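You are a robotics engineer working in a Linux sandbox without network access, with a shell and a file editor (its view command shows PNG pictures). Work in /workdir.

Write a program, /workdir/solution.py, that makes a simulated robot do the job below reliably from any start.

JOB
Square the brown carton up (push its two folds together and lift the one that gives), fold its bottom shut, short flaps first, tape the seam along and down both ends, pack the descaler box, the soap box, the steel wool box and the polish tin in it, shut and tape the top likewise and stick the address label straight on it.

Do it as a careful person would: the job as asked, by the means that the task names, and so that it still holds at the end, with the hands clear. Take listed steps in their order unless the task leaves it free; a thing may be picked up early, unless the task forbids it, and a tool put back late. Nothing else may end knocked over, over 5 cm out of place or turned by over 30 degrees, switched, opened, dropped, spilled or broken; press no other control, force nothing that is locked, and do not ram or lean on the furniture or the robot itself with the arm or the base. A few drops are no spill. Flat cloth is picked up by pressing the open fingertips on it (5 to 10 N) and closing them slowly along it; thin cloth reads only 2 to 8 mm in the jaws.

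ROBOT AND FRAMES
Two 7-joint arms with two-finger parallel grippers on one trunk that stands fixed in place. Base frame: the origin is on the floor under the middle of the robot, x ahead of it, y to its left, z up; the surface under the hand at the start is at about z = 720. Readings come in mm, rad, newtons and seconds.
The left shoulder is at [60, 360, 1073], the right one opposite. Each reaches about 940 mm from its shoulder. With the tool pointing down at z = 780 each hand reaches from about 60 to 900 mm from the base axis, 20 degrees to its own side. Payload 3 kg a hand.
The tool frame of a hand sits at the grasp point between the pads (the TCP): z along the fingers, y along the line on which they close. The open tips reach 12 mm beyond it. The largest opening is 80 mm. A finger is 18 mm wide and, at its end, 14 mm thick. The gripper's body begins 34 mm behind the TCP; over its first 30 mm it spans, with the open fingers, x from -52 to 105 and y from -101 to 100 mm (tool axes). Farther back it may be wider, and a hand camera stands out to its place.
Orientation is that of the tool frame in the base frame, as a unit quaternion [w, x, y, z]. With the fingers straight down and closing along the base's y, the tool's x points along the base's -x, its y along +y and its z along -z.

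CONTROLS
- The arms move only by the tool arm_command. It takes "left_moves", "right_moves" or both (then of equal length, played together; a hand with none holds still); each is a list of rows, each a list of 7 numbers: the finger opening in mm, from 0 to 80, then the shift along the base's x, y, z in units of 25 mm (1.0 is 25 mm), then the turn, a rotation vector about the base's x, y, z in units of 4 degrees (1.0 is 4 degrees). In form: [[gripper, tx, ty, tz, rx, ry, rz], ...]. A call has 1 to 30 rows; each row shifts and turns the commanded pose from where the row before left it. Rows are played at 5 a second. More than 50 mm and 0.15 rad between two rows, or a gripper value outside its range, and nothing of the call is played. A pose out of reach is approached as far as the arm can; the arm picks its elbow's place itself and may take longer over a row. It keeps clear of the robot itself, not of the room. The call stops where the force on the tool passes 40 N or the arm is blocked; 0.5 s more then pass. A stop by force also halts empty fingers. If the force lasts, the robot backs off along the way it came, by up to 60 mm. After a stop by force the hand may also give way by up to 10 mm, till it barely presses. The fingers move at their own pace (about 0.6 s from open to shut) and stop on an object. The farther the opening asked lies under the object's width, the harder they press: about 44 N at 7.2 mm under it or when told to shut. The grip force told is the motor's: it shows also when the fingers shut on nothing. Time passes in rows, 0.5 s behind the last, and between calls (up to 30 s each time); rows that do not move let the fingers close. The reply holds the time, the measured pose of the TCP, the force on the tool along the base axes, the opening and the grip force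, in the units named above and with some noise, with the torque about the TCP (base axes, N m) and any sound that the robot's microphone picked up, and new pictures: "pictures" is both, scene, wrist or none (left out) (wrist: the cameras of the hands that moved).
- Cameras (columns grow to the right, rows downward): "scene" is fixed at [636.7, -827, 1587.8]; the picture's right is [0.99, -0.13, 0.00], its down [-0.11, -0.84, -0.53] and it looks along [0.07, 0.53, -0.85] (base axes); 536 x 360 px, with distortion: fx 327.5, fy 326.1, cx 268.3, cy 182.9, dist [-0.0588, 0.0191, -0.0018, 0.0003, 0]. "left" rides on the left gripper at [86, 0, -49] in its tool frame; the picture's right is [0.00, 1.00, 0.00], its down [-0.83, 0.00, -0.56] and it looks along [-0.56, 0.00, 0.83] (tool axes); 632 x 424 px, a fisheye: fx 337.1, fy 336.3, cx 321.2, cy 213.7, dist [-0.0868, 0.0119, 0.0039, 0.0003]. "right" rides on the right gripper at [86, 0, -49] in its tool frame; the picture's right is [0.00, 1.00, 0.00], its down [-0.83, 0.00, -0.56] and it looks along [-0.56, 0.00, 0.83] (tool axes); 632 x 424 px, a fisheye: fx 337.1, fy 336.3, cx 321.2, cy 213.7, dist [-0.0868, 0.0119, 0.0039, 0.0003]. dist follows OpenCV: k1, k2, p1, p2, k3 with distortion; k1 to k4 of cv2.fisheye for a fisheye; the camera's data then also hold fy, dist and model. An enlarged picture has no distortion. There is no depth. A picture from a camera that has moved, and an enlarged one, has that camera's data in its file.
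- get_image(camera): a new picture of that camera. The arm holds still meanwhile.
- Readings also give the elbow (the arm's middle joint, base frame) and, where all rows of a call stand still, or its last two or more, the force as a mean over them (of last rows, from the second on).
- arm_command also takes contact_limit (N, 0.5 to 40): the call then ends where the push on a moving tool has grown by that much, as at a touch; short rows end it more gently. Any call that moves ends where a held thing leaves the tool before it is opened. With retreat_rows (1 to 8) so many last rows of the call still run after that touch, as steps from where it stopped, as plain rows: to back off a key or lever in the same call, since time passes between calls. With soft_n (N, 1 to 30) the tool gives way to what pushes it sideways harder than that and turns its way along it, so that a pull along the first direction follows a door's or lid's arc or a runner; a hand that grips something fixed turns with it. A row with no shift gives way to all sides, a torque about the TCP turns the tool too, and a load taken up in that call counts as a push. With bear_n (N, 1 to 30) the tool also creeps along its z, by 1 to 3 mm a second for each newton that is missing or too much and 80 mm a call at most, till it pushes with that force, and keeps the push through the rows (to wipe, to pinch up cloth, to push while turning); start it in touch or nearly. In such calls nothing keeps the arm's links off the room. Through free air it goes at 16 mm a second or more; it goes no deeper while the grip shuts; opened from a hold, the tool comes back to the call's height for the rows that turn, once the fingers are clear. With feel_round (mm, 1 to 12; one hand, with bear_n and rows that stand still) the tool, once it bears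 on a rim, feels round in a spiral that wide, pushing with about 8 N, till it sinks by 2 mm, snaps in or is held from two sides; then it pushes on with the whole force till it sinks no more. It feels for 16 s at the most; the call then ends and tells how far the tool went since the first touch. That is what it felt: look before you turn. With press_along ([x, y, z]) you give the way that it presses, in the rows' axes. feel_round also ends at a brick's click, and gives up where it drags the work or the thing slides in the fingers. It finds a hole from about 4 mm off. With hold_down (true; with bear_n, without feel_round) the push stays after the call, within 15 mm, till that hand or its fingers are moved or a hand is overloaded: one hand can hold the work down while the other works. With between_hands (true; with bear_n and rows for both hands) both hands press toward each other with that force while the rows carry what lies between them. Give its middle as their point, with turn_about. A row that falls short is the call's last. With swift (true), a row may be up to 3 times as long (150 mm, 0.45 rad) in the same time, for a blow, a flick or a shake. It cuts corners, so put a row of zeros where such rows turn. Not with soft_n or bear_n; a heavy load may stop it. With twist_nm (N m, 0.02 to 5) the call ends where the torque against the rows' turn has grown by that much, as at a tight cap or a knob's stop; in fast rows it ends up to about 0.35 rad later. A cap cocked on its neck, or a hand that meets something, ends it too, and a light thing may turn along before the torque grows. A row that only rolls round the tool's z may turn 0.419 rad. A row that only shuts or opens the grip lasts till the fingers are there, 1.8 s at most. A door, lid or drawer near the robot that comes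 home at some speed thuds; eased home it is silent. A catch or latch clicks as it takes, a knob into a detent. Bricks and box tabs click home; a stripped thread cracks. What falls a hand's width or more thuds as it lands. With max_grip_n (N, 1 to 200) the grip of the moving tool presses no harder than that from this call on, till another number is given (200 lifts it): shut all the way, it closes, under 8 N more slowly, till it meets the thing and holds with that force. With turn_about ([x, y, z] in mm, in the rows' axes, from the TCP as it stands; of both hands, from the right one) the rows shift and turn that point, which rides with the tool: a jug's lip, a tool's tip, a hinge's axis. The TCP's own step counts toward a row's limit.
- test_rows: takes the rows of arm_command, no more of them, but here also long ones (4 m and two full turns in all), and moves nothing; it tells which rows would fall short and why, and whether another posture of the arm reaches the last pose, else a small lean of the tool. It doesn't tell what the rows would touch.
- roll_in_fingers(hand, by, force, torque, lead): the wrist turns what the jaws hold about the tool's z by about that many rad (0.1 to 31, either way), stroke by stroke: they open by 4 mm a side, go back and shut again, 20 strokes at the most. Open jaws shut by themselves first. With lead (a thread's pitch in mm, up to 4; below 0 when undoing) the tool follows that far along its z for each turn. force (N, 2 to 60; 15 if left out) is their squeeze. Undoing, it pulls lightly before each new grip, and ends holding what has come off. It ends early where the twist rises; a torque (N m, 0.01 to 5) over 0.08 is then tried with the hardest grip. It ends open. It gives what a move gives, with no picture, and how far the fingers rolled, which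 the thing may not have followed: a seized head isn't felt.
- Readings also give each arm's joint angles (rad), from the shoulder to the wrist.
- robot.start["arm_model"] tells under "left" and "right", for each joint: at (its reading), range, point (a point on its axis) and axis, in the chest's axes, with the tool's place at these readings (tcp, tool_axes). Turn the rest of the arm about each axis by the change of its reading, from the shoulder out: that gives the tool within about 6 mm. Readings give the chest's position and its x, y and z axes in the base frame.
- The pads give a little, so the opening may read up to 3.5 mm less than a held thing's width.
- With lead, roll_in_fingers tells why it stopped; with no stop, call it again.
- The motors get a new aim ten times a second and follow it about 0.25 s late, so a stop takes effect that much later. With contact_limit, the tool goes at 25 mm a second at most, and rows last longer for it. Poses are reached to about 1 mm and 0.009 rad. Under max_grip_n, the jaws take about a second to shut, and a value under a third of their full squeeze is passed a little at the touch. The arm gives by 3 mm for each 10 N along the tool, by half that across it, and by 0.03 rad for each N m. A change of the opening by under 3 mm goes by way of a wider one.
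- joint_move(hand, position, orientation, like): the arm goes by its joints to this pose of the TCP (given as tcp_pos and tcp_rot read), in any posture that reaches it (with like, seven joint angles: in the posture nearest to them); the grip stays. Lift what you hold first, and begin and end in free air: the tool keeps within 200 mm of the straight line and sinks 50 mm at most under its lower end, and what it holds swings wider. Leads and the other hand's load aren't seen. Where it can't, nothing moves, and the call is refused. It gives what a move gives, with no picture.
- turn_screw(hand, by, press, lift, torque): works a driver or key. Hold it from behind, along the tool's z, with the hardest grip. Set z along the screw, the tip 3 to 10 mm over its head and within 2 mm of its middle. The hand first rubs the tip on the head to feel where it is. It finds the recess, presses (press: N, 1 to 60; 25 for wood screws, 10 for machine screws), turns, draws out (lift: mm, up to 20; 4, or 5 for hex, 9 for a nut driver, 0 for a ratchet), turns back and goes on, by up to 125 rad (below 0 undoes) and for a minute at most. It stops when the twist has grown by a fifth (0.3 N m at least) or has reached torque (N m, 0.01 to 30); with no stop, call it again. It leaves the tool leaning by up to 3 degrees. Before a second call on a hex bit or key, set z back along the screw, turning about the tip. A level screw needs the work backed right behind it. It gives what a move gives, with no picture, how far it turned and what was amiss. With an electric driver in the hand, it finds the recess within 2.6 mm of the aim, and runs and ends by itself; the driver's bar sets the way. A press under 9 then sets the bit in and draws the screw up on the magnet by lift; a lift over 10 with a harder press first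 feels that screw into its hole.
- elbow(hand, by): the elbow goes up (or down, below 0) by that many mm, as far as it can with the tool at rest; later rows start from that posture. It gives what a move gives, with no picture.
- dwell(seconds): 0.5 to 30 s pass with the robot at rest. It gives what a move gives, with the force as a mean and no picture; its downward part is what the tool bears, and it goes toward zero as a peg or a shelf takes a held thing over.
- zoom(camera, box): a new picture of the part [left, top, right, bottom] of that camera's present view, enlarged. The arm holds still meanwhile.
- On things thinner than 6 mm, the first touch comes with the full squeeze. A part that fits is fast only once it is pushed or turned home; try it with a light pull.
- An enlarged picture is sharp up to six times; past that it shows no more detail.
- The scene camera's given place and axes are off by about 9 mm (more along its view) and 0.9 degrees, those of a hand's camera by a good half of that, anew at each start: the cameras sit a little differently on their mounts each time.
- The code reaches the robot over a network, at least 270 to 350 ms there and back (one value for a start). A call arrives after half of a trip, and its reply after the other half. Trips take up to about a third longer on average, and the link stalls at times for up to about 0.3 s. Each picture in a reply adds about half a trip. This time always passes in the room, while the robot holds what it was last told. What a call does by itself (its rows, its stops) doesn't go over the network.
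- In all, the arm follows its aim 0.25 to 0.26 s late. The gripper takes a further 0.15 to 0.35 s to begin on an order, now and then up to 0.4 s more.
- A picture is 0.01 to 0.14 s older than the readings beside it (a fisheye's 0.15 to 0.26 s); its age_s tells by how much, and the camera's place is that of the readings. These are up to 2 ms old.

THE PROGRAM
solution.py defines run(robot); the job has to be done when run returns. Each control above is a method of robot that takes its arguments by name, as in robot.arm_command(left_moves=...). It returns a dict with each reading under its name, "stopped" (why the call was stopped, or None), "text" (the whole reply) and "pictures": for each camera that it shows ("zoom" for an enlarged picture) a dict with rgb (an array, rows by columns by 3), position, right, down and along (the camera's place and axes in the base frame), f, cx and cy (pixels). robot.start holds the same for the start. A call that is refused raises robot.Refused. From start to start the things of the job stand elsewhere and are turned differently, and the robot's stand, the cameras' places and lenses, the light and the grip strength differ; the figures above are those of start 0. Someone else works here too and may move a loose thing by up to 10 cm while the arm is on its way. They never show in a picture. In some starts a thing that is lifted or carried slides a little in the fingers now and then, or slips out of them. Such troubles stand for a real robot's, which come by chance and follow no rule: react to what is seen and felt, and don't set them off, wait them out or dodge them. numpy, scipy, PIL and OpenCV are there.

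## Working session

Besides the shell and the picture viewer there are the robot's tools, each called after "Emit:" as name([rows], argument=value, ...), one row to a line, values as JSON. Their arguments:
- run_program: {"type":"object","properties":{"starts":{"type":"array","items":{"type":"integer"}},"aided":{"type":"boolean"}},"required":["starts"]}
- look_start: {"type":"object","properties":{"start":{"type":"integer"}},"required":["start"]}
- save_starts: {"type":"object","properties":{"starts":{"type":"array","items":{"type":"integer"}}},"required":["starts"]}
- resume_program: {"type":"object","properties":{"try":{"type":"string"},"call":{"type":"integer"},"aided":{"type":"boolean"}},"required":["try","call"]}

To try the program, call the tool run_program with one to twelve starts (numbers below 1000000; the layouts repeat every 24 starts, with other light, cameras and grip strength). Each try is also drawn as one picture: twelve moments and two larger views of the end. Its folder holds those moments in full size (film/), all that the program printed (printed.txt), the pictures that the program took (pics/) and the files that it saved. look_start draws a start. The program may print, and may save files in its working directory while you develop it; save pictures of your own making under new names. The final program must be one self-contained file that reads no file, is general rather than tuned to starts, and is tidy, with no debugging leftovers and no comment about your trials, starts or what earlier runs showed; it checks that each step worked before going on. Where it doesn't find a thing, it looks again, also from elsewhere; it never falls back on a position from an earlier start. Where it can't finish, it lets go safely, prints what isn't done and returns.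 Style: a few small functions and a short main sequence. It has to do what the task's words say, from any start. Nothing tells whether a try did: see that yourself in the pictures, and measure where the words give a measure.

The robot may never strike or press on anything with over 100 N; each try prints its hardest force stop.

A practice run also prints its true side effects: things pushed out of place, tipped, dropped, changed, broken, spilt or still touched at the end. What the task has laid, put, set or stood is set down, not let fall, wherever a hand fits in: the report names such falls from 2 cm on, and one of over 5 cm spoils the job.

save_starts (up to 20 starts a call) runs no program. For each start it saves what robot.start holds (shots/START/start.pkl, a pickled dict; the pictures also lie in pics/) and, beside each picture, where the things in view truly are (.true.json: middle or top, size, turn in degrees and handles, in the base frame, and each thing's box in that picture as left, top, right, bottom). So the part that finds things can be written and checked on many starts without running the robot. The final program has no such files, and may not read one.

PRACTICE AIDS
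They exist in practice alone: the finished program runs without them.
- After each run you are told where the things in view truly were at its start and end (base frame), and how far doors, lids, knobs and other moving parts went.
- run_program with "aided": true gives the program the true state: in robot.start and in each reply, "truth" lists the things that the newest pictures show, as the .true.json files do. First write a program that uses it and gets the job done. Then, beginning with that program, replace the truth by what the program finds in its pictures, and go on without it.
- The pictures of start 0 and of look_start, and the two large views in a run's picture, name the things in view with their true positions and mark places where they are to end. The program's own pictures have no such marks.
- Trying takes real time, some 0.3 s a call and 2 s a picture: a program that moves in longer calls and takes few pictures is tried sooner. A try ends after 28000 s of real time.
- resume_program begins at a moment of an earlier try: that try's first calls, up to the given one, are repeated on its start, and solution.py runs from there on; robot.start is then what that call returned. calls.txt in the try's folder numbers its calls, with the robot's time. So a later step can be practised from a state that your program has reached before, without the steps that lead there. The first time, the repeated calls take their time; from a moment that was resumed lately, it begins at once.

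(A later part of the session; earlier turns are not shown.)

```bash
cd /workdir; for f in lib0 s12 s3 s4; do echo "#### $f"; cat dev/$f.py; done
```

```text
#### lib0
import numpy as np, cv2, pickle
from scipy.spatial.transform import Rotation as Rot
np.set_printoptions(precision=1,suppress=True,linewidth=200)
A=lambda *v: np.array(v if len(v)>1 else v[0],float)
def unit(v): v=np.asarray(v,float); return v/np.linalg.norm(v)
def rot(axis,deg): return Rot.from_rotvec(unit(axis)*np.radians(deg)).as_matrix()
def frame(z,y=None,x=None):
    z=unit(z)
    if y is not None:
        y=unit(y-np.dot(y,z)*z); x=np.cross(y,z)
    else:
        x=unit(x-np.dot(x,z)*z); y=np.cross(z,x)
    return np.column_stack([x,y,z])
X,Y,Z=np.eye(3)
DOWN=frame(-Z,Y)
class Bot:
    def __init__(s,robot):
        s.r=robot; s.last=robot.start; s.grip={h:min(80,max(0,robot.start.get(h+'_opening',80))) for h in('left','right')}; s.n=0
        s.st=dict(robot.start); s.aim={h:(s.pos(h),s.R(h)) for h in('left','right')}
    def upd(s,r):
        s.n+=1; s.last=r; s.st.update(r); return r
    def pos(s,h): return A(s.st[h+'_tcp_pos'])
    def R(s,h):
        q=s.st[h+'_tcp_rot']; return Rot.from_quat([q[1],q[2],q[3],q[0]]).as_matrix()
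    def F(s,h): return A(s.st[h+'_contact_force'])
    def M(s,h): return A(s.st[h+'_moment'])
    def q(s,h): return A(s.st[h+'_joint angles'])
    def gap(s,h): return s.st[h+'_opening']
    def follow(s,paths,step=45,astep=0.14,tail=0,rel=False,**kw):
        "paths: hand -> list of (pos,R,grip), equal length"
        rows={h:[] for h in paths}; cur={h:s.aim[h] if rel else (s.pos(h),s.R(h)) for h in paths}
        for i in range(len(next(iter(paths.values())))):
            d={}
            for h,P in paths.items():
                p,R,g=P[i]; p=cur[h][0] if p is None else A(p); R=cur[h][1] if R is None else R
                if g is not None: s.grip[h]=g
                d[h]=(p-cur[h][0],Rot.from_matrix(R@cur[h][1].T).as_rotvec()); cur[h]=(p,R)
            n=max(1,*[int(np.ceil(max(np.linalg.norm(a)/step,np.linalg.norm(b)/astep))) for a,b in d.values()])
            for h,(a,b) in d.items(): rows[h]+=[[float(s.grip[h]),*(a/n/25).tolist(),*(np.degrees(b)/n/4).tolist()]]*n
        for h in rows: rows[h]+=[[float(s.grip[h]),0,0,0,0,0,0]]*tail
        N=len(next(iter(rows.values())))
        for i in range(0,N,30):
            k=dict(kw)
            if i+30<N: k.pop('pictures',None)
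            r=s.upd(s.r.arm_command(**{h+'_moves':v[i:i+30] for h,v in rows.items()},**k))
            if r['stopped']: print('  STOP',s.n,'touch' if 'as was asked' in r['stopped'] else r['stopped'][:110]); break
            ex=[t for t in r['text'].split('\n') if t and not any(t.startswith(k) for k in ('clock','left_','right_','chest')) and 'so far' not in t and 'allow a turn' not in t and 'picture' not in t.lower()]
            if ex: print('  TXT',s.n,ex)
        for h in cur: s.aim[h]=(s.pos(h),s.R(h)) if r['stopped'] or 'bear_n' in kw else cur[h]
        if not r['stopped'] and 'bear_n' not in kw and not rel:
            for h in cur:
                e=np.linalg.norm(cur[h][0]-s.pos(h)); a=np.degrees(Rot.from_matrix(cur[h][1]@s.R(h).T).magnitude())
                if e>6 or a>3: print('  SHORT',s.n,h,round(e),round(a),np.round(s.q(h),2).tolist())
        return r
    def move(s,h,p=None,R=None,g=None,**kw): return s.follow({h:[(p,R,g)]},**kw)
    def by(s,h,d,**kw): return s.move(h,s.aim[h][0]+A(d),rel=True,**kw)
    def jmove(s,h,p,R,**kw):
        q=Rot.from_matrix(R).as_quat()
        r=s.upd(s.r.joint_move(hand=h,position=[float(v) for v in p],orientation=[q[3],q[0],q[1],q[2]],**kw)); s.aim[h]=(A(p),R); return r
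    def img(s,c):
        r=s.r.get_image(camera=c); s.upd(r); return r['pictures'][c]
    def zoom(s,c,box):
        r=s.r.zoom(camera=c,box=[int(v) for v in box]); s.upd(r); return r['pictures']['zoom']
    def show(s,tag='',hands=('left','right'),q=False):
        for h in hands: print(f'[{s.n}] {tag} {h[0]}',s.pos(h),'F',s.F(h),'M',np.round(s.M(h),2).tolist(),'g',s.gap(h),*(['q',np.round(s.q(h),2).tolist()] if q else []))
    def look(s,h,target,d,dist,x=None,go=True):
        "camera looking along d at target from dist; x: rough picture-up direction"
        d=unit(d); up=unit(x-np.dot(x,d)*d); down=-up; right=np.cross(down,d)
        Rc=np.column_stack([right,down,d]); Tc=np.column_stack([[0,1,0],unit([-.8267,0,-.5626]),unit([-.5626,0,.8267])])
        R=Rc@Tc.T; p=A(target)-d*dist-R@A(86,0,-49)
        if go: s.move(h,p,R)
        return p,R
def ray(p,u,v):
    x,y=(u-p['cx'])/p['f'],(v-p['cy'])/p.get('fy',p['f'])
    if p.get('model')=='fisheye':
        rd=np.hypot(x,y); k=p['dist']; t=rd
        for _ in range(20): t=rd/(1+k[0]*t**2+k[1]*t**4+k[2]*t**6+k[3]*t**8)
        sc=np.sin(t)/max(rd,1e-9); d=(x*sc,y*sc,np.cos(t))
    elif p.get('model')=='radial':
        x,y=cv2.undistortPoints(np.array([[[x,y]]],float),np.eye(3),np.array(p['dist'],float))[0,0]; d=(x,y,1)
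    else: d=(x,y,1)
    return unit(d[0]*A(p['right'])+d[1]*A(p['down'])+d[2]*A(p['along']))
def onz(p,u,v,z):
    d=ray(p,u,v); o=A(p['position']); return o+d*(z-o[2])/d[2]
def proj(p,P):
    P=np.asarray(P,float)-A(p['position']); x,y,z=P@A(p['right']),P@A(p['down']),P@A(p['along'])
    if p.get('model')=='fisheye':
        r=np.maximum(np.hypot(x,y),1e-9); t=np.arctan2(r,z); k=p['dist']; sc=t*(1+k[0]*t**2+k[1]*t**4+k[2]*t**6+k[3]*t**8)/r; x,y=x*sc,y*sc
    else:
        x,y=x/z,y/z
        if p.get('model')=='radial':
            k=p['dist']; r2=x*x+y*y; f=1+k[0]*r2+k[1]*r2**2; x,y=x*f+2*k[2]*x*y+k[3]*(r2+2*x*x),y*f+k[2]*(r2+2*y*y)+2*k[3]*x*y
    return np.stack([p['cx']+p['f']*x,p['cy']+p.get('fy',p['f'])*y],-1)
def truth(r): return {t['name']:t for t in r.get('truth',[])}
def brief(r,keys=('carton',)):
    out=[]
    for n,t in truth(r).items():
        if not any(k in n for k in keys) or 'inside' in n: continue
        s=n.replace('brown carton','C').replace(' flap','').replace('bottom','B').replace('top','T')
        out.append(f"{s}={t['now']:.0f}" if 'now' in t else f"{s}@{[int(v) for v in t['centre']]} yaw {t.get('yaw')} tilt {t.get('tilt')}")
    print('   T:','; '.join(out))
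def part(b,n):
    t=truth(b.last).get('brown carton '+n if n else 'brown carton'); return None if t is None else t.get('now',t['centre'])
def wall(b):
    for n in ('left wall','right wall','back wall'):
        a=part(b,n)
        if a is not None: return a if n!='back wall' else round(180-a,1)

L,Rr='left','right'
def C(b,*cams):
    T={}
    for c in cams or ('scene',): b.img(c); T.update(truth(b.last))
    b.last=dict(b.last,truth=list(T.values())); return T
def ang(b,*cams):
    T=C(b,*cams); c=T.get('brown carton'); o={n[13:].replace(' flap','').replace('bottom','B').replace('top','T').replace(' ',''):round(t['now']) for n,t in T.items() if 'now' in t and 'carton' in n and (abs(t['now'])>1 )}
    print('   T',None if c is None else (c['centre'],c['yaw'],c['tilt']),o); return T
#### s12
def slide(b,c,yaw,c1):
    u=rot(Z,yaw)@X; p=c+u*85; p1=c1-Y*85; R=rot(Z,yaw+90)@DOWN
    b.move(Rr,A(*p[:2],790),R,80); b.move(Rr,A(*p[:2],752))
    b.move(Rr,bear_n=8,tail=6); z=b.pos(Rr)[2]
    b.move(Rr,A(*p1[:2],z),DOWN,step=12,astep=.04,bear_n=8); b.by(Rr,(0,0,60))
def push_open(b,c):
    R=frame(-Z,x=Y); a=c+Y*(120+9); B=c-Y*(290+9)
    b.follow({L:[(A(a[0],a[1]+10,860),R,0)],Rr:[(A(B[0],B[1]-15,860),R,0)]})
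    b.follow({L:[(A(a[0],a[1]+10,745),R,0)],Rr:[(A(B[0],B[1]-15,745),R,0)]})
    for h,up in((L,2),(Rr,4.5)):
        b.by(h,(0,0,-20),contact_limit=4); b.show('table',[h]); b.by(h,(0,0,up))
    b.by(L,(0,-20,0)); b.by(Rr,(0,30,0),contact_limit=10)
    for i in range(5):
        f=-b.F(Rr)[1]; b.show('push')
        if f>33.5: break
        d=min((35-f)/1.15,14)/2
        b.follow({L:[(b.aim[L][0]-Y*d,None,0)],Rr:[(b.aim[Rr][0]+Y*d,None,0)]},rel=True,step=2,tail=3)
    p0=b.aim[Rr][0]
    def P(a,ease): a=np.radians(a); return p0+A(0,170*(1-np.cos(a))-ease,170*(np.sin(a)-.035))
    b.follow({Rr:[(P(a,0),None,0) for a in np.arange(2.5,8,.5)]},rel=True,tail=2); b.show('8'); ang(b)
    b.follow({Rr:[(P(a,np.interp(a,(8,12,40),(0,14,20))),None,0) for a in np.r_[9:14,14:49:2]]},rel=True,tail=3); b.show('48'); ang(b)
    b.upd(b.r.dwell(seconds=8))
    b.follow({Rr:[(P(a,np.interp(a,(20,48),(36,20))),None,0) for a in range(46,15,-3)]},rel=True,tail=3); b.show('back'); 
    b.by(Rr,(0,-12,0)); b.follow({h:[(b.aim[h][0]+A(0,5 if h==L else 0,0),None,0),(A(*b.aim[h][0][:2],930),None,0)] for h in(L,Rr)})
def run(robot):
    b=Bot(robot); goal=A(610,-250,722)
    for i in range(3):
        t=C(b)['brown carton']; c=A(t['centre']); print(c,t['yaw'])
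        if np.linalg.norm(c-goal)<4 and abs(t['yaw']+90)<2: break
        slide(b,c,t['yaw'],goal)
    push_open(b,c); T=ang(b)
    print(T.get('brown carton right bottom flap'),T.get('brown carton right wall'))
#### s3
def run(robot):
    b=Bot(robot); h=Rr; b.grip[L]=0
    b.move(L,(560,100,1000),DOWN)
    F=A(475,-398,722.5); r0=50
    def pose(a,F,dx=17):
        e=rot(X,-a)@-Y; return F+r0*e+A(dx,0,0),frame(X,x=e)
    p,R=pose(16.6,F,-18)
    b.jmove(h,p+A(0,0,150),R,like=[-1.41,1.23,0.56,2.58,2.18,1.39,0.55]); b.show('j',[h],1)
    b.move(h,p,R,16,tail=2); b.show('pre',[h],1); T=C(b,h)
    for n in ('right wall','right bottom flap','back wall','front bottom flap'): print(T.get('brown carton '+n))
    b.move(h,*pose(16.6,F),step=12); b.move(h,g=0,tail=3); b.show('pinch',[h]); ang(b)
    sh=lambda a:F+A(0,-np.interp(a,(20,90),(0,50)),0)
    def go(a0,a1): b.follow({h:[(*pose(a,sh(a)),0) for a in np.linspace(a0,a1,int(abs(a1-a0)/5)+2)[1:]]},rel=True,tail=4); b.show(str(a1),[h],1); ang(b)
    seq=[16.6,50,90,120,130]
    for a0,a1 in zip(seq,seq[1:]): go(a0,a1)
#### s4
def run(robot):
    b=Bot(robot); h=Rr; b.grip[L]=0; b.grip[h]=0
    F=A(475,-448,722.5); r0=50
    def pose(a,F,dx=17):
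        e=rot(X,-a)@-Y; return F+r0*e+A(dx,0,0),frame(X,x=e)
    def go(a0,a1): b.follow({h:[(*pose(a,F),0) for a in np.linspace(a0,a1,int(abs(a1-a0)/5)+2)[1:]]},rel=True,tail=4); b.show(str(a1),[h]); ang(b)
    b.aim[h]=pose(130,F)
    go(130,133); b.upd(robot.dwell(seconds=16)); b.show('held',[h]); go(133,89)
    F=F+A(45,-30,0); b.move(h,*pose(89,F),rel=True,step=15)
    b.move(h,g=25,tail=2); b.by(h,(-45,0,0)); T=ang(b)
    t=T['brown carton back bottom flap']; print(t); c=A(t['centre'])
    z=rot(Z,30)@X; R=frame(z,x=np.cross(Z,z)); p0=c+A(-42.5+14,0,0)
    b.by(h,(-15,0,60)); b.jmove(h,p0-60*z,R,like=[-0.6,0.3,0.1,2.7,2.1,1.5,-1.5]); b.move(h,g=40); b.show('j',[h],1)
    b.move(h,p0,R,step=15); b.move(h,g=0,tail=3); b.show('pinch',[h]); ang(b)
    p1=A(640,-320,720+272-14+25)+Y*85
    b.by(h,(10,0,50),tail=3); b.show('up',[h]); ang(b); pa=b.aim[h][0]
    b.follow({h:[(pa+(p1-pa)*t+Z*60*np.sin(np.pi*t),rot(Z,90*t)@rot(Y,90*t)@R,0) for t in np.linspace(0,1,22)[1:]]},tail=3); b.show('over',[h],1); ang(b)
    b.by(h,(0,0,-40),contact_limit=5); b.show('down',[h],1); ang(b)
```

```bash
cd /workdir && for f in cl tp tape_top flip pack2 top label; do echo "#### $f"; cat dev/$f.py; done
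```

```text
#### cl
class Box:
    def __init__(s,c,yaw,H): s.c=A(c[0],c[1],H); s.R=rot(Z,yaw)
    def __call__(s,*p): return s.c+s.R@A(*p)
def boxpose(b,H):
    T=ang(b); t=T['brown carton inside']; return Box(t['top'],t['yaw'],H)
def arc(r,a): a=np.radians(a); return A(r*np.sin(a),r*np.cos(a))
def short1(b,B,s,top=112):
    h=Rr; R=B.R@frame(-Z,x=-Y); P=lambda u,w:B(s*(121.5-u),26.5,w+12)
    b.move(h,P(0,97),R,0); b.by(h,(0,0,-25),contact_limit=4); dz=b.pos(h)[2]-P(0,85)[2]; print('dz',dz)
    def Q(a):
        u,w=arc(85,a) if a<=90 else arc(71,a)+A(14,0)
        return P(u,w+np.interp(a,(0,10,35,90),(dz-3.5,dz-3.5,0,1.75)))
    b.follow({h:[(Q(a),R,0) for a in np.linspace(0,top,top//5)]},tail=2); b.show('p1',[h]); ang(b)
    b.follow({h:[(Q(a),R,0) for a in np.linspace(top,50,8)[1:]]+[(Q(50)+Z*25,R,0)]},rel=True)
def short2(b,B,s,gf=22):
    h=Rr; R=B.R@frame(-Z,x=-Y); P=lambda u,w,g=80:(B(s*(121.5-u+g/2),26.5,w+12),R,g)
    def Q(a):
        u,w=arc(76,a)-A(14,0) if a<=90 else arc(62,a)
        return P(u,w+1.75)
    b.move(h,*P(45,75),tail=2)
    b.follow({h:[Q(a) for a in np.linspace(50,133,12)]},tail=1); b.show('p2',[h]); ang(b)
    b.follow({h:[P(45,-40.5,g) for g in (72,64,56,50)]},tail=2,rel=True)
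    S=[P(g-1.75,-40.5,g) for g in np.linspace(46,gf,5)]
    if b.follow({h:S},tail=1,rel=True)['stopped']: b.follow({h:S[-1:]},tail=1)
    b.upd(b.r.dwell(seconds=5)); b.show('sq',[h]); ang(b)
    b.follow({h:[P(g-1.75,-40.5,g) for g in np.linspace(gf+5,47,4)]+[P(45,-40.5,g) for g in (58,69,80)]},tail=1)
    b.follow({h:[Q(a) for a in np.linspace(133,80,6)]+[P(60,100)]},rel=True)
def side(B,h,x,a,r,tilt,out=0):
    s=1 if h==L else -1; t=np.radians(tilt); z=A(0,-s*np.sin(t),-np.cos(t)); up=A(0,-s*np.cos(t),np.sin(t)); a=np.radians(a)
    e=A(0,-s*np.sin(a),np.cos(a)); n=A(0,s*np.cos(a),np.sin(a))
    k=1 if a+t<np.pi/2 else -1
    return B(A(x,s*86.5,3.5)+(r-9+9*k)*e+(1.75+out)*n-12*z-9*k*up),B.R@frame(z,x=s*up),0
def longs(b,B,xl=-15,xr=15):
    both=lambda a,o=0:{L:side(B,L,xl,a,78,50,o),Rr:side(B,Rr,xr,a,72,45,o)}
    go=lambda S,**k:b.follow({h:[s[h] for s in S] for h in(L,Rr)},**k)
    p,R,_=side(B,Rr,xr,0,72,45,50); b.move(Rr,p+Z*70,R,0); b.move(Rr,p)
    p,R,_=side(B,L,xl,0,78,50,60); b.jmove(L,p+Z*30,R,like=[0.48,0.75,0.32,1.46,1.08,0.57,1.4]); b.show('j',q=1)
    go([both(0,15)]); r=go([both(a) for a in range(0,46,5)],rel=True,tail=2); b.show('45'); ang(b)
    if r['stopped']: return
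    go([both(a) for a in range(50,91,5)],rel=True,tail=2); b.show('90',q=1); ang(b)
#### tp
GRIP=A(-52,-17,0); ROLLER=A(141.5,-50.5,0)
def take_gun(b):
    h=Rr; b.move(h,(620,-600,1100),rot(Y,15)@DOWN,50); g=dict(centre=(740,-665,749),yaw=10)
    Rg=rot(Z,g['yaw']); p=A(g['centre'])+Rg@GRIP; p[2]=751; R=Rg@DOWN
    b.move(h,p+A(0,0,80),R,50); b.move(h,p,R); b.move(h,g=0,tail=6); b.show('grip',[h]); b.by(h,(0,0,200)); return p,R
def gun(B,x,z,psi,y=0):
    Rw=B.R@rot(Y,psi)@rot(X,90); return B(x,y,z)+Rw@(GRIP-ROLLER),Rw@DOWN,0
#### tape_top
def run(robot):
    b=Bot(robot); h=Rr; b.grip[L]=0; b.grip[h]=0; d=0
    B=Box((639.5,-333),-2,818)
    b.move(h,bear_n=14,press_along=[0,0,-1],hold_down=True,tail=6)
    b.by(L,(0,0,22),tail=1); b.by(L,B.R@A(0,-31,0),step=20); b.by(L,(0,0,-25),contact_limit=4); b.move(L,bear_n=16,press_along=[0,0,-1],hold_down=True,tail=6); b.show('held',q=1); ang(b)
    b.by(h,(0,-10,30)); b.by(h,(0,-120,80)); ang(b)
    Rg=rot(Z,10); p0=A(737,-662,751)+Rg@GRIP; R0=Rg@DOWN
    b.move(h,p0+A(0,0,150),R0,50); b.move(h,p0,R0); b.move(h,g=0,tail=6,max_grip_n=200); b.show('grip',[h]); b.by(h,(0,0,200))
    def G(x,z,psi):
        Rw=B.R@rot(Y,psi)@rot(X,90); return B(x,0,z)+Rw@(GRIP-ROLLER+A(0,0,2)),Rw@rot(Y,-d)@DOWN,0
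    def where(tag):
        Rw=b.R(h)@DOWN.T@rot(Y,d); P=B.R.T@(b.pos(h)-Rw@(GRIP-ROLLER+A(0,0,2))-B.c); print(tag,b.n,'roller',P,'F',b.F(h),'M',round(b.M(h)[1],2),'FL',b.F(L)); return P
    def snap(x):
        pic=b.img('scene'); u,v=proj(pic,B(x,0,0)); b.zoom('scene',(u-70,v-55,u+70,v+55))
    p,R,_=G(170,50,50); b.move(h,p+A(-60,-180,0),R)
    b.follow({h:[G(170,50,50),G(165,0,65),G(150,-55,85)]},tail=2); where('far')
    b.move(h,*G(125,-55,85),contact_limit=4); x=where('touch')[0]
    b.move(h,bear_n=5,press_along=[-1,0,0],hold_down=True,tail=3); x=where('bear')[0]
    b.move(h,*G(x,-2,85),step=6,bear_n=5,press_along=[-1,0,0],hold_down=True); x=where('up')[0]; dx=x-135.25
    b.follow({h:[G(121+(dx+14)*np.cos(np.radians(a)),3+14*np.sin(np.radians(a)),85-a/6) for a in range(15,91,15)]+[G(108,17,68)]},tail=2); where('corner')
    b.move(h,bear_n=8,press_along=[0,0,-1],hold_down=True,tail=4); x=where('bear')[0]
    b.by(L,(0,0,22),tail=2); b.by(L,B.R@A(0,72,0),step=20); b.by(L,(0,0,-25),contact_limit=4); b.move(L,bear_n=16,press_along=[0,0,-1],hold_down=True,tail=6); where('left')
    b.by(h,B.R@A(-109-x,0,0),step=8,bear_n=8,press_along=[0,0,-1],hold_down=True); x,_,z=where('top')
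    b.follow({h:[G(x,z,psi) for psi in range(64,39,-4)]},tail=1); where('turned')
    b.move(h,bear_n=6,press_along=[0,0,-1],hold_down=True,tail=6); z=where('bear')[2]
    b.follow({h:[G(-121-13*np.sin(np.radians(a)),z-14+13*np.cos(np.radians(a)),40-a/6) for a in range(0,91,15)]+[G(-134,z-22,25)]},tail=2); P=where('corner')
    b.move(h,bear_n=5,press_along=[1,0,0],hold_down=True,tail=6); P=where('bear')
    b.by(h,(0,0,-58-P[2]),step=6,bear_n=5,press_along=[1,0,0],hold_down=True); P=where('down'); b.show('q',[h],1)
    r=b.follow({h:[G(P[0],-58,psi) for psi in range(28,53,3)]},tail=2); where('cut')
    b.move(h,*G(P[0]-30,-50,55))
    b.move(h,*G(-170,60,50)); p,R,_=G(-100,80,50); b.move(h,p+A(0,-150,0),R); 
    b.move(h,p0+A(0,0,150),R0); b.by(h,(0,0,-135)); b.by(h,(0,0,-25),contact_limit=4); b.show('down',[h])
    b.move(h,g=50,tail=3); b.by(h,(0,0,200)); ang(b)
    b.by(L,(0,0,30)); b.by(L,(0,150,200)); snap(0); ang(b)
    b.jmove(L,(640,60,1050),DOWN,like=[0.436,0.442,0.07,1.602,-0.033,1.098,0.513])
    b.look(L,(860,25,790),A(.35,0,-1),230,x=X); b.img(L); print([t for n,t in truth(b.last).items() if 'label' in n])
    b.look(L,(850,25,790),A(1,0,-.7),220,x=Z); b.img(L); b.show('l',[L],1)
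#### flip
def run(robot):
    b=Bot(robot); h=Rr; b.grip[L]=0; b.show('0',q=1)
    B=boxpose(b,903); R=B.R@frame(X,x=Z); p=B(-107,-86.5,0); p[2]=744
    b.move(h,(620,-680,1000),DOWN,16); b.jmove(h,(560,-680,950),R,like=[-1.8,1.0,0.9,2.7,2.3,1.16,-0.63]); b.show('j',[h],1); ang(b)
    b.follow({h:[(A(460,-600,850),R,16),(A(460,p[1]-20,770),R,16),(p+B.R@A(-40,0,0),R,16)]},tail=2); b.show('pre',[h],1); b.img(h)
    for d in (-24,-16,-8,0): b.move(h,p+B.R@A(d,0,0),R,step=4,tail=2); b.show('in',[h])
    ang(b,h,'scene')
    b.move(h,g=0,tail=4); b.show('pinch'); b.by(L,(0,0,30)); b.by(L,(0,200,150)); ang(b)
    if b.gap(h)<1: return
    b.by(h,(0,0,30),tail=2); b.show('up',[h]); ang(b); pa=b.aim[h][0]; pb=A(516,-321+86.5,720+186-24+25); R1=frame(X,x=-Z)
    fix=Rot.from_matrix(R1@(rot(X,180)@R).T).as_rotvec()
    P=[(pa+(pb-pa)*t+Z*40*np.sin(np.pi*t),Rot.from_rotvec(fix*t).as_matrix()@rot(X,180*t)@R,0) for t in np.linspace(0,1,29)[1:]]
    b.follow({h:P[:14]},tail=1); b.show('half',[h],1); ang(b)
    b.follow({h:P[14:]},tail=3); b.show('over',[h],1); ang(b)
    b.by(h,(0,0,-40),contact_limit=4); b.show('down',[h],1); ang(b)
    b.move(h,g=16,tail=3); b.by(h,(-45,0,0),step=8); b.show('out',[h]); ang(b)
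    b.follow({h:[(A(465,-400,920),None,None),(A(480,-600,980),None,None),(A(560,-680,1000),None,None)]}); b.show('away',[h],1)
    b.jmove(h,(600,-600,1100),frame(-Z,x=-Y),like=[-0.5,0.2,0,1.7,0,1.1,-1.9]); b.move(h,(630,-300,1090)); b.show('j',[h],1); print(ang(b,h,'scene')['brown carton inside'])
#### pack2
def gd(b,*c):
    T=C(b,*c)
    for n in ('descaler box','soap box','steel wool box','polish tin'):
        if n in T:
            t=T[n]; p=b.B.R.T@(A(t['centre'])-b.B.c)
            if abs(p[1])<100: print('     ',n,p,t.get('yaw'),t.get('tilt'))
def run(robot):
    b=Bot(robot); h=Rr; b.grip[L]=0; b.grip[h]=16
    RA=frame(-Z,x=-Y); RB=frame(-Z,x=Y)
    b.move(L,(450,300,1050),DOWN)
    def box():
        T=C(b,h); c=T['brown carton']; Rz=rot(Z,c['yaw']); b.B=Box(A(c['centre'])+Rz@A(3.3,-86.5,0),c['yaw'],818); print('box',b.B.c,c['yaw']); gd(b,h); return b.B
    G={'D':(735,70,50,45,0),'S':(625,70,32,54,0),'W':(735,-22,42,50,0),'T':(625,-22,31,54,0)}
    def pick(k,R,off,tip):
        x,y,hh,w,yaw=G[k]; z=R[:,2]; p=A(x,y,726+hh/2)+unit(R[:,0]*A(1,1,0))*off-z*(tip-hh/2+12)
        b.move(h,A(*(p-60*z)[:2],1000),R,w+18); b.move(h,p-z*60); b.move(h,p,contact_limit=5); b.show('at '+k,[h],1); b.move(h,g=0,tail=6,max_grip_n=25); b.show('grip',[h]); b.by(h,-20*z+Z*20,tail=2)
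        t=C(b,h)[{'D':'descaler box','S':'soap box','W':'steel wool box','T':'polish tin'}[k]]; print('  inhand',b.R(h).T@(A(t['centre'])-b.pos(h)),t.get('tilt'),'want',(-off,0,tip-hh/2+12)); b.by(h,(0,0,230),tail=3); b.show('lift',[h])
    def put(B,k,R,way):
        w=G[k][3]; P=[B(*p)-12*R[:,2] for p in way]
        b.move(h,A(*P[0][:2],max(P[0][2],1000)),R); b.follow({h:[(p,R,0) for p in P]},step=15); b.show('low',[h],1)
        b.by(h,(0,0,-14),contact_limit=3); b.show('touch',[h]); print('tips',B.R.T@(b.pos(h)+12*R[:,2]-B.c))
        b.move(h,g=w+8,tail=3); return P
    def out(B,R,P):
        b.follow({h:[(p,R,None) for p in P[::-1]]},step=15); b.move(h,B(0,0,270),B.R@RA)
    B=box()
    pick('W',DOWN,7,24); R=B.R@rot(Y,-6)@RA; P=put(B,'W',R,[(12,26.5,120),(12,26.5,20),(20,26.5,-91+24+6)])
    R=B.R@rot(Y,10)@RA; T=lambda x,z,R,g:(B(x,26.5,z)-12*R[:,2],R,g)
    b.follow({h:[T(14,-35,B.R@RA,58),T(0,-35,B.R@RA,0),T(-22,-35,R,0)]},tail=2); b.move(h,*T(-22,-64,R,0),contact_limit=3); b.show('beside',[h])
    b.follow({h:[T(12,-64,B.R@RA,0)]},step=5); b.show('pushed',[h]); b.follow({h:[T(12,-64,B.R@RA,g) for g in range(10,71,10)]},tail=3); b.show('opened',[h])
    b.follow({h:[T(6,-60,B.R@RA,60),T(6,120,B.R@RA,60)]},step=20); b.move(h,B(0,0,270),B.R@RA)
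    B=box(); RP=rot(X,-10)@RB; pick('T',rot(Z,60)@RP,0,15); R=B.R@RP; out(B,R,put(B,'T',R,[(5,-41,120),(5,-41,-94.5+15+8)]))
    B=box(); pick('S',rot(X,17)@DOWN,11,16); R=B.R@RA; out(B,R,put(B,'S',R,[(5,26.5,120),(5,26.5,0),(0,26.5,-94.5+16+8)]))
    B=box(); pick('D',rot(X,17)@DOWN,6,30); R=B.R@RA; out(B,R,put(B,'D',R,[(5,26.5,120),(5,26.5,20),(2,26.5,-94.5+32+30+8)]))
    box(); ang(b)
#### top
RB=frame(-Z,x=Y)
def short1(b,B,s,top=106,a0=0):
    h=Rr; R=B.R@RB; P=lambda u,w:B(s*(121.5-u),-26.5,w+12); u0,w0=arc(85,a0)
    b.move(h,P(u0,w0+12),R,0); b.by(h,(0,0,-25),contact_limit=4); dz=b.pos(h)[2]-P(0,w0)[2]; print('dz',dz)
    def Q(a):
        u,w=arc(85,a) if a<=90 else arc(71,a)+A(14,0)
        return P(u,w+np.interp(a,(a0,a0+10,a0+35,90),(dz-3.5,dz-3.5,0,1.75)))
    b.follow({h:[(Q(a),R,0) for a in np.linspace(a0,top,top//5)]},tail=2); b.show('p1',[h],1); ang(b)
    b.follow({h:[(Q(a),R,0) for a in np.linspace(top,45,8)[1:]]+[(Q(45)+Z*25,R,0)]},rel=True)
def short2(b,B,s,gf=22):
    h=Rr; R=B.R@RB; P=lambda u,w,g=80:(B(s*(121.5-u+g/2),-26.5,w+12),R,g)
    def Q(a):
        u,w=arc(76,a)-A(14,0) if a<=90 else arc(62,a)
        return P(u,w+1.75)
    b.move(h,*P(45,75),tail=2)
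    b.follow({h:[Q(a) for a in np.linspace(50,133,12)]},tail=1); b.show('p2',[h]); ang(b)
    b.follow({h:[P(45,-40.5,g) for g in (72,64,56,50)]},tail=2,rel=True)
    S=[P(g-1.75,-40.5,g) for g in np.linspace(46,gf,5)]
    if b.follow({h:S},tail=1,rel=True)['stopped']: b.follow({h:S[-1:]},tail=1)
    b.upd(b.r.dwell(seconds=5)); b.show('sq',[h],1); ang(b)
    b.follow({h:[P(g-1.75,-40.5,g) for g in np.linspace(gf+5,47,4)]+[P(45,-40.5,g) for g in (58,69,80)]},tail=1)
    b.follow({h:[Q(a) for a in np.linspace(133,80,6)]+[P(60,100)]},rel=True)
def run(robot):
    b=Bot(robot); h=Rr; b.grip[L]=0
    def box():
        T=ang(b); c=T['brown carton']; Rz=rot(Z,c['yaw']); return Box(A(c['centre'])+Rz@A(1,-86.5,0),c['yaw'],818)
    B=box(); b.move(L,g=0); p,R,_=side(B,L,-45,0,78,50,60); b.jmove(L,p+A(0,100,150),R,like=[0.48,0.75,0.32,1.46,1.08,0.57,1.4]); b.show('j',[L],1)
    b.move(h,B(0,0,200),B.R@DOWN); b.move(h,B(0,0,200),B.R@RB,0)
    short1(b,B,-1,a0=9); B=box(); short2(b,B,-1); B=box(); short1(b,B,1); B=box()
    R=B.R@rot(X,20)@RB
    def Q(a): u,w=arc(58,a); return B(121.5-u+14,-13,w+1.75+3)-12*R[:,2],R,0
    b.move(h,Q(45)[0]+Z*45,R); b.follow({h:[Q(a) for a in range(45,96,7)]},tail=2); b.show('hold',[h],1); B=box()
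    b.move(L,*side(B,L,-45,0,78,50,60)); b.move(L,*side(B,L,-45,0,78,50,15),rel=True)
    b.follow({L:[side(B,L,-45,a,78,50) for a in range(0,46,5)]},rel=True,tail=2); b.show('45'); ang(b)
    b.follow({L:[side(B,L,-45,a,78,50) for a in range(50,91,5)]},rel=True,tail=2); b.show('90',q=1); B=box()
    b.move(L,bear_n=12,press_along=[0,0,-1],hold_down=True,tail=6); B=box()
    b.by(h,(0,-12,40)); b.by(h,(30,-30,100)); ang(b)
    p,R,_=side(B,Rr,40,0,72,45,60); b.move(h,B(40,-170,200),B.R@DOWN); b.move(h,p+Z*70,R); b.move(h,p); b.show('r',[h],1)
    b.follow({h:[side(B,Rr,40,a,72,45) for a in range(-15,91,5)]},tail=2); b.show('90',q=1); ang(b)
#### label
def lab(b,tag,*c):
    t=C(b,*c).get('address label'); b.show(tag,[Rr]); print('     ',t and (b.B.R.T@(A(t['centre'])-b.B.c),t['yaw'],t['tilt'],t['foot_top_z']))
def RL(th): t=np.radians(th); return frame(A(np.cos(t),0,-np.sin(t)),x=-Y)
def run(robot):
    b=Bot(robot); h=Rr; b.grip[L]=0; b.grip[h]=0; d=0
    b.B=B=Box((642,-332.5),-2,825)
    Rg=rot(Z,10); p0=A(737,-662,751)+Rg@GRIP; R0=Rg@DOWN
    b.move(h,p0+A(0,0,30),R0); b.by(h,(0,0,-40),contact_limit=4); b.move(h,g=50,tail=3); b.by(h,(0,0,200))
    b.by(L,(0,0,30)); b.by(L,(0,150,200))
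    b.jmove(L,(640,300,1050),DOWN,like=[0.436,0.442,0.07,1.602,-0.033,1.098,0.513])
    R=RL(40); tip=A(841,25,802); p=tip-12*R[:,2]
    b.move(h,(650,-350,1050),DOWN); b.jmove(h,(700,-200,1000),R,like=[0.3,0.88,-0.02,1.4,-1.42,0.36,0.18])
    b.move(h,p+A(-60,0,80),R,40)
    b.move(h,p+A(-40,0,0),R,40)
    b.move(h,p,R,step=10,tail=1)
    b.move(h,g=0,tail=5); lab(b,'pinch',Rr)
    b.by(h,(-10,0,15),step=5); b.by(h,(-20,0,40),step=8); b.by(h,(-40,0,70),step=15); lab(b,'up',Rr)
    T=lambda x,z,th,g=0:(B(x,42,z)-12*(B.R@RL(th))[:,2],B.R@RL(th),g)
    b.move(h,*T(0,150,50)); b.move(h,*T(-5,110,50))
    p,R=b.look(L,B(0,42,20),A(0,-1,-.35),230,x=Z,go=False); b.jmove(L,p+A(0,60,100),R); b.move(L,p,R); lab(b,'over',L,Rr)
    for x,z,th in ((-5,85,50),(-20,65,52),(-33,45,55),(-40,25,55),(-43,10,55)):
        b.move(h,*T(x,z,th),step=6,tail=1); lab(b,f'z{z}',L)
    b.follow({h:[T(-43+g/2*.82*0,10+g/2*.57,55,g) for g in (4,8,12)]},tail=3); lab(b,'open',L)
    for x in (-53,-63,-80): b.move(h,*T(x,13,55,12),step=3,tail=1); lab(b,f'x{x}',L)
```

```bash
cd /workdir && cat dev/tv.py dev/kin.py dev/u.py dev/tile.py; ls runs; ls runs/050_start21 | head -30; cat runs/050_start21/calls.txt | cut -c1-90 | awk 'NR%12==0'
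```

```text
import sys,pickle,time,glob,os
exec(''.join(open(f).read() for f in sorted(glob.glob('/workdir/src/[a-c]_*.py'))))
np.set_printoptions(precision=1,suppress=True,linewidth=200)
STARTS=(0,1,2,3,4,6,8,9,11,12,14,17)
def survey(s):
    S=pickle.load(open(f'/workdir/runs/054_start{s}/survey.pkl','rb')); T={t['name']:t for r in S for t in r['truth']}
    f=f'/tmp/m{s}.pkl'
    if not os.path.exists(f): pickle.dump({h:calibrate([r['pictures'][h] for r in S[1:]])[0] for h in (LEFT,RIGHT)},open(f,'wb'))
    M=pickle.load(open(f,'rb'))
    return {h:[View(r['pictures'][h],M[h]) for r in S[1:]] for h in M},T
def ortho(v,place,xs,ys,z,step=1): return np.nan_to_num(v.colours(patch(place,xs,ys,z,step))).astype(np.uint8)[::-1]
def save(f,im): cv2.imwrite(f,np.ascontiguousarray(im[:,:,::-1]))
def draw(v,lines,place,col=(255,0,255),im=None):
    im=v.rgb.copy() if im is None else im
    for a,b in lines:
        for t in np.linspace(0,1,max(2,int(np.linalg.norm(vec(*a)-vec(*b))/8))):
            u=v.project(place(*(vec(*a)*(1-t)+vec(*b)*t))); 
            if 0<=u[0]<im.shape[1]-1 and 0<=u[1]<im.shape[0]-1: im[int(round(u[1])),int(round(u[0]))]=col
    return im
def err(p,t,dyaw=0,per=360): return vec(*(p.origin[:2]-t['centre'][:2]),wrap(p.yaw-t['yaw']-dyaw,per))
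import sys,pickle; sys.path.insert(0,'/workdir/dev')
from lib0 import *
_s=pickle.load(open('/workdir/shots/0/start.pkl','rb'))
def rodr(a,t):
    K=np.array([[0,-a[2],a[1]],[a[2],0,-a[0]],[-a[1],a[0],0]]); return np.eye(3)+np.sin(t)*K+(1-np.cos(t))*K@K
class Arm:
    def __init__(s,h):
        m=_s['arm_model'][h]; s.h=h; s.at=A(m['at']); s.lo,s.hi=A(m['range']).T; s.pt=A(m['point'])+A(0,0,1073); s.ax=[unit(a) for a in m['axis']]
        s.tcp=A(m['tcp'])+A(0,0,1073); s.Rt=A(m['tool_axes']).T
    def fk(s,q):
        R=np.eye(3); t=np.zeros(3); P=[];W=[]
        for i in range(7):
            P.append(R@s.pt[i]+t); W.append(R@s.ax[i]); Ri=rodr(s.ax[i],q[i]-s.at[i])
            t=t+R@(s.pt[i]-Ri@s.pt[i]); R=R@Ri
        return R@s.tcp+t,R@s.Rt,np.array(P),np.array(W)
    def ik(s,p,R,q0=None,it=80):
        q=(s.at if q0 is None else A(q0)).copy(); mid=(s.lo+s.hi)/2; half=(s.hi-s.lo)/2
        for k in range(it):
            x,Rx,P,W=s.fk(q); e=np.r_[(A(p)-x)/300,Rot.from_matrix(R@Rx.T).as_rotvec()]
            if np.abs(e).max()<1e-3 and k>8: break
            J=np.vstack([np.cross(W,x-P).T/300,W.T]); w=np.ones(7)
            for _ in range(2):
                Jw=J*w; Ji=Jw.T@np.linalg.inv(Jw@Jw.T+1e-3*np.eye(6)); g=-0.15*((q-mid)/half)**7*(k<it-15)
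                dq=w*(Ji@e+(np.eye(7)-Ji@Jw)@g); w=np.where(((q<=s.lo)&(dq<0))|((q>=s.hi)&(dq>0)),0,w)
            q=np.clip(q+dq*min(1,0.3/max(np.abs(dq).max(),1e-9)),s.lo,s.hi)
        x,Rx,P,W=s.fk(q)
        return q,np.linalg.norm(A(p)-x)+300*np.linalg.norm(Rot.from_matrix(R@Rx.T).as_rotvec())
    def any(s,p,R,n=8):
        rng=np.random.default_rng(0); best=(None,1e9)
        for i in range(n):
            q0=s.at+(rng.normal(size=7)*A(.4,.3,.6,.3,1.2,.8,1.2) if i else 0); q,e=s.ik(p,R,np.clip(q0,s.lo,s.hi))
            if e<best[1]: best=(q,e)
            if e<2: break
        return best
    def margin(s,q): return np.minimum(q-s.lo,s.hi-q).min()
ARM={h:Arm(h) for h in('left','right')}
from scipy.optimize import least_squares
def _solve(s,p,R,q0,w=0.02,near=0):
    mid=(s.lo+s.hi)/2; half=(s.hi-s.lo)/2; q0=np.clip(q0,s.lo+1e-3,s.hi-1e-3)
    def f(q):
        x,Rx,P,W=s.fk(q); return np.r_[(x-A(p))/300,Rot.from_matrix(Rx@R.T).as_rotvec(),w*((q-mid)/half)**5*0.3,near*(q-q0)]
    def j(q):
        x,Rx,P,W=s.fk(q); return np.vstack([np.cross(W,x-P).T/300,W.T,np.diag(w*1.5*((q-mid)/half)**4/half),near*np.eye(7)])
    r=least_squares(f,q0,j,bounds=(s.lo,s.hi),max_nfev=60); e=r.fun
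    return r.x,300*(np.linalg.norm(e[:3])+np.linalg.norm(e[3:6]))
def sols(h,p,R,n=12):
    s=ARM[h]; rng=np.random.default_rng(0); out=[]
    for i in range(n):
        q0=s.at+(rng.normal(size=7)*A(.5,.3,.8,.3,1.5,.8,1.5) if i else 0); q,e=_solve(s,p,R,q0)
        if e<3 and all(np.abs(q-o).max()>.7 for o in out): out.append(q)
    return out
def track(h,poses,q):
    out=[]
    for p,R in poses:
        q,e=_solve(ARM[h],p,R,q,near=0.004); out.append((q,e))
    return out
def ps(h,p,R,tag=''):
    S=sols(h,p,R); print(tag,h,A(p),'NONE' if not S else '')
    for q in S: print('     ',np.round(q,2).tolist(),'margin %.2f'%ARM[h].margin(q),'elbow',ARM[h].fk(q)[2][3])
import sys,json; sys.path.insert(0,'/workdir/dev')
from lib0 import *
def load(f):
    f=f.replace('.png','')
    p=json.load(open(f+'.json')); p['rgb']=cv2.imread(f+'.png')[:,:,::-1].copy(); return p
def tri(obs):
    M=np.zeros((3,3)); b=np.zeros(3); L=[]
    for p,u,v in obs:
        d=ray(p,u,v); N=np.eye(3)-np.outer(d,d); M+=N; b+=N@A(p['position']); L.append((N,A(p['position'])))
    x=np.linalg.solve(M,b); return x,[round(float(np.linalg.norm(N@(x-o))),1) for N,o in L]
def ortho(p,o,ex,ey,w,h,s=1):
    "picture of the plane through o; columns along ex, rows along ey; w,h mm; s px/mm"
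    u,v=np.meshgrid(np.arange(int(w*s))/s-w/2,np.arange(int(h*s))/s-h/2)
    P=A(o)+u[...,None]*A(ex)+v[...,None]*A(ey); q=proj(p,P).astype(np.float32)
    return cv2.remap(p['rgb'],q[...,0],q[...,1],cv2.INTER_CUBIC)
def save(f,im): cv2.imwrite(f,np.ascontiguousarray(im[:,:,::-1]))
import sys,cv2,numpy as np
# tile.py out cols width files...
out,cols,w=sys.argv[1],int(sys.argv[2]),int(sys.argv[3])
ims=[]
for f in sys.argv[4:]:
    im=cv2.imread(f); h=int(im.shape[0]*w/im.shape[1]); im=cv2.resize(im,(w,h),interpolation=cv2.INTER_AREA if w<im.shape[1] else cv2.INTER_CUBIC)
    cv2.putText(im,f.split('/')[-1][:-4],(3,14),0,0.45,(0,255,255),1); ims.append(im)
rows=[]
for i in range(0,len(ims),cols):
    r=ims[i:i+cols]; H=max(a.shape[0] for a in r)
    r=[np.pad(a,((0,H-a.shape[0]),(0,0),(0,0))) for a in r]
    while len(r)<cols: r.append(r[0]*0)
    rows.append(np.hstack(r))
cv2.imwrite(out,np.vstack(rows))
002_start1
004_start0
005_start0
006_start0
007_start21
008_start21
009_start21
010_start21
011_start21
012_start21
013_start21
014_start21
015_start21
016_start21
017_start21
018_start21
019_start21
020_start21
021_start21
022_start21
023_start21
024_start21
025_start21
026_start21
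027_start21
028_start21
029_start21
030_start21
031_start21
032_start21
033_start21
034_start21
035_start21
036_start21
037_start21
038_start21
039_start21
040_start21
041_start21
042_start21
043_start21
044_start21
045_start21
046_start21
047_start21
048_start21
049_start21
050_start21
051_start21
052_start21
053_start21
054_start0
054_start1
054_start11
054_start12
054_start14
054_start17
054_start2
054_start3
054_start4
054_start6
054_start8
054_start9
calls.txt
film
film.png
pics
printed.txt
solution.py
12 16.6 s arm_command
24 36.3 s arm_command
36 71.5 s arm_command
48 89.2 s get_image
60 122.3 s arm_command
72 143.8 s arm_command
84 169.2 s arm_command
96 195.4 s get_image
108 221.2 s arm_command
120 240.7 s arm_command
132 257.1 s get_image
144 280.1 s arm_command
156 306.2 s arm_command
168 327.1 s get_image
180 345.9 s get_image
192 371.4 s arm_command
204 398.1 s arm_command
216 423.7 s get_image
228 454.6 s arm_command
240 484.4 s arm_command
252 507.1 s get_image
264 527.6 s arm_command
276 554.1 s get_image
288 581.6 s arm_command
300 599.8 s get_image
312 623.0 s arm_command
324 639.5 s get_image
336 653.8 s get_image
348 671.4 s arm_command
360 693.4 s arm_command
372 714.0 s get_image
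```

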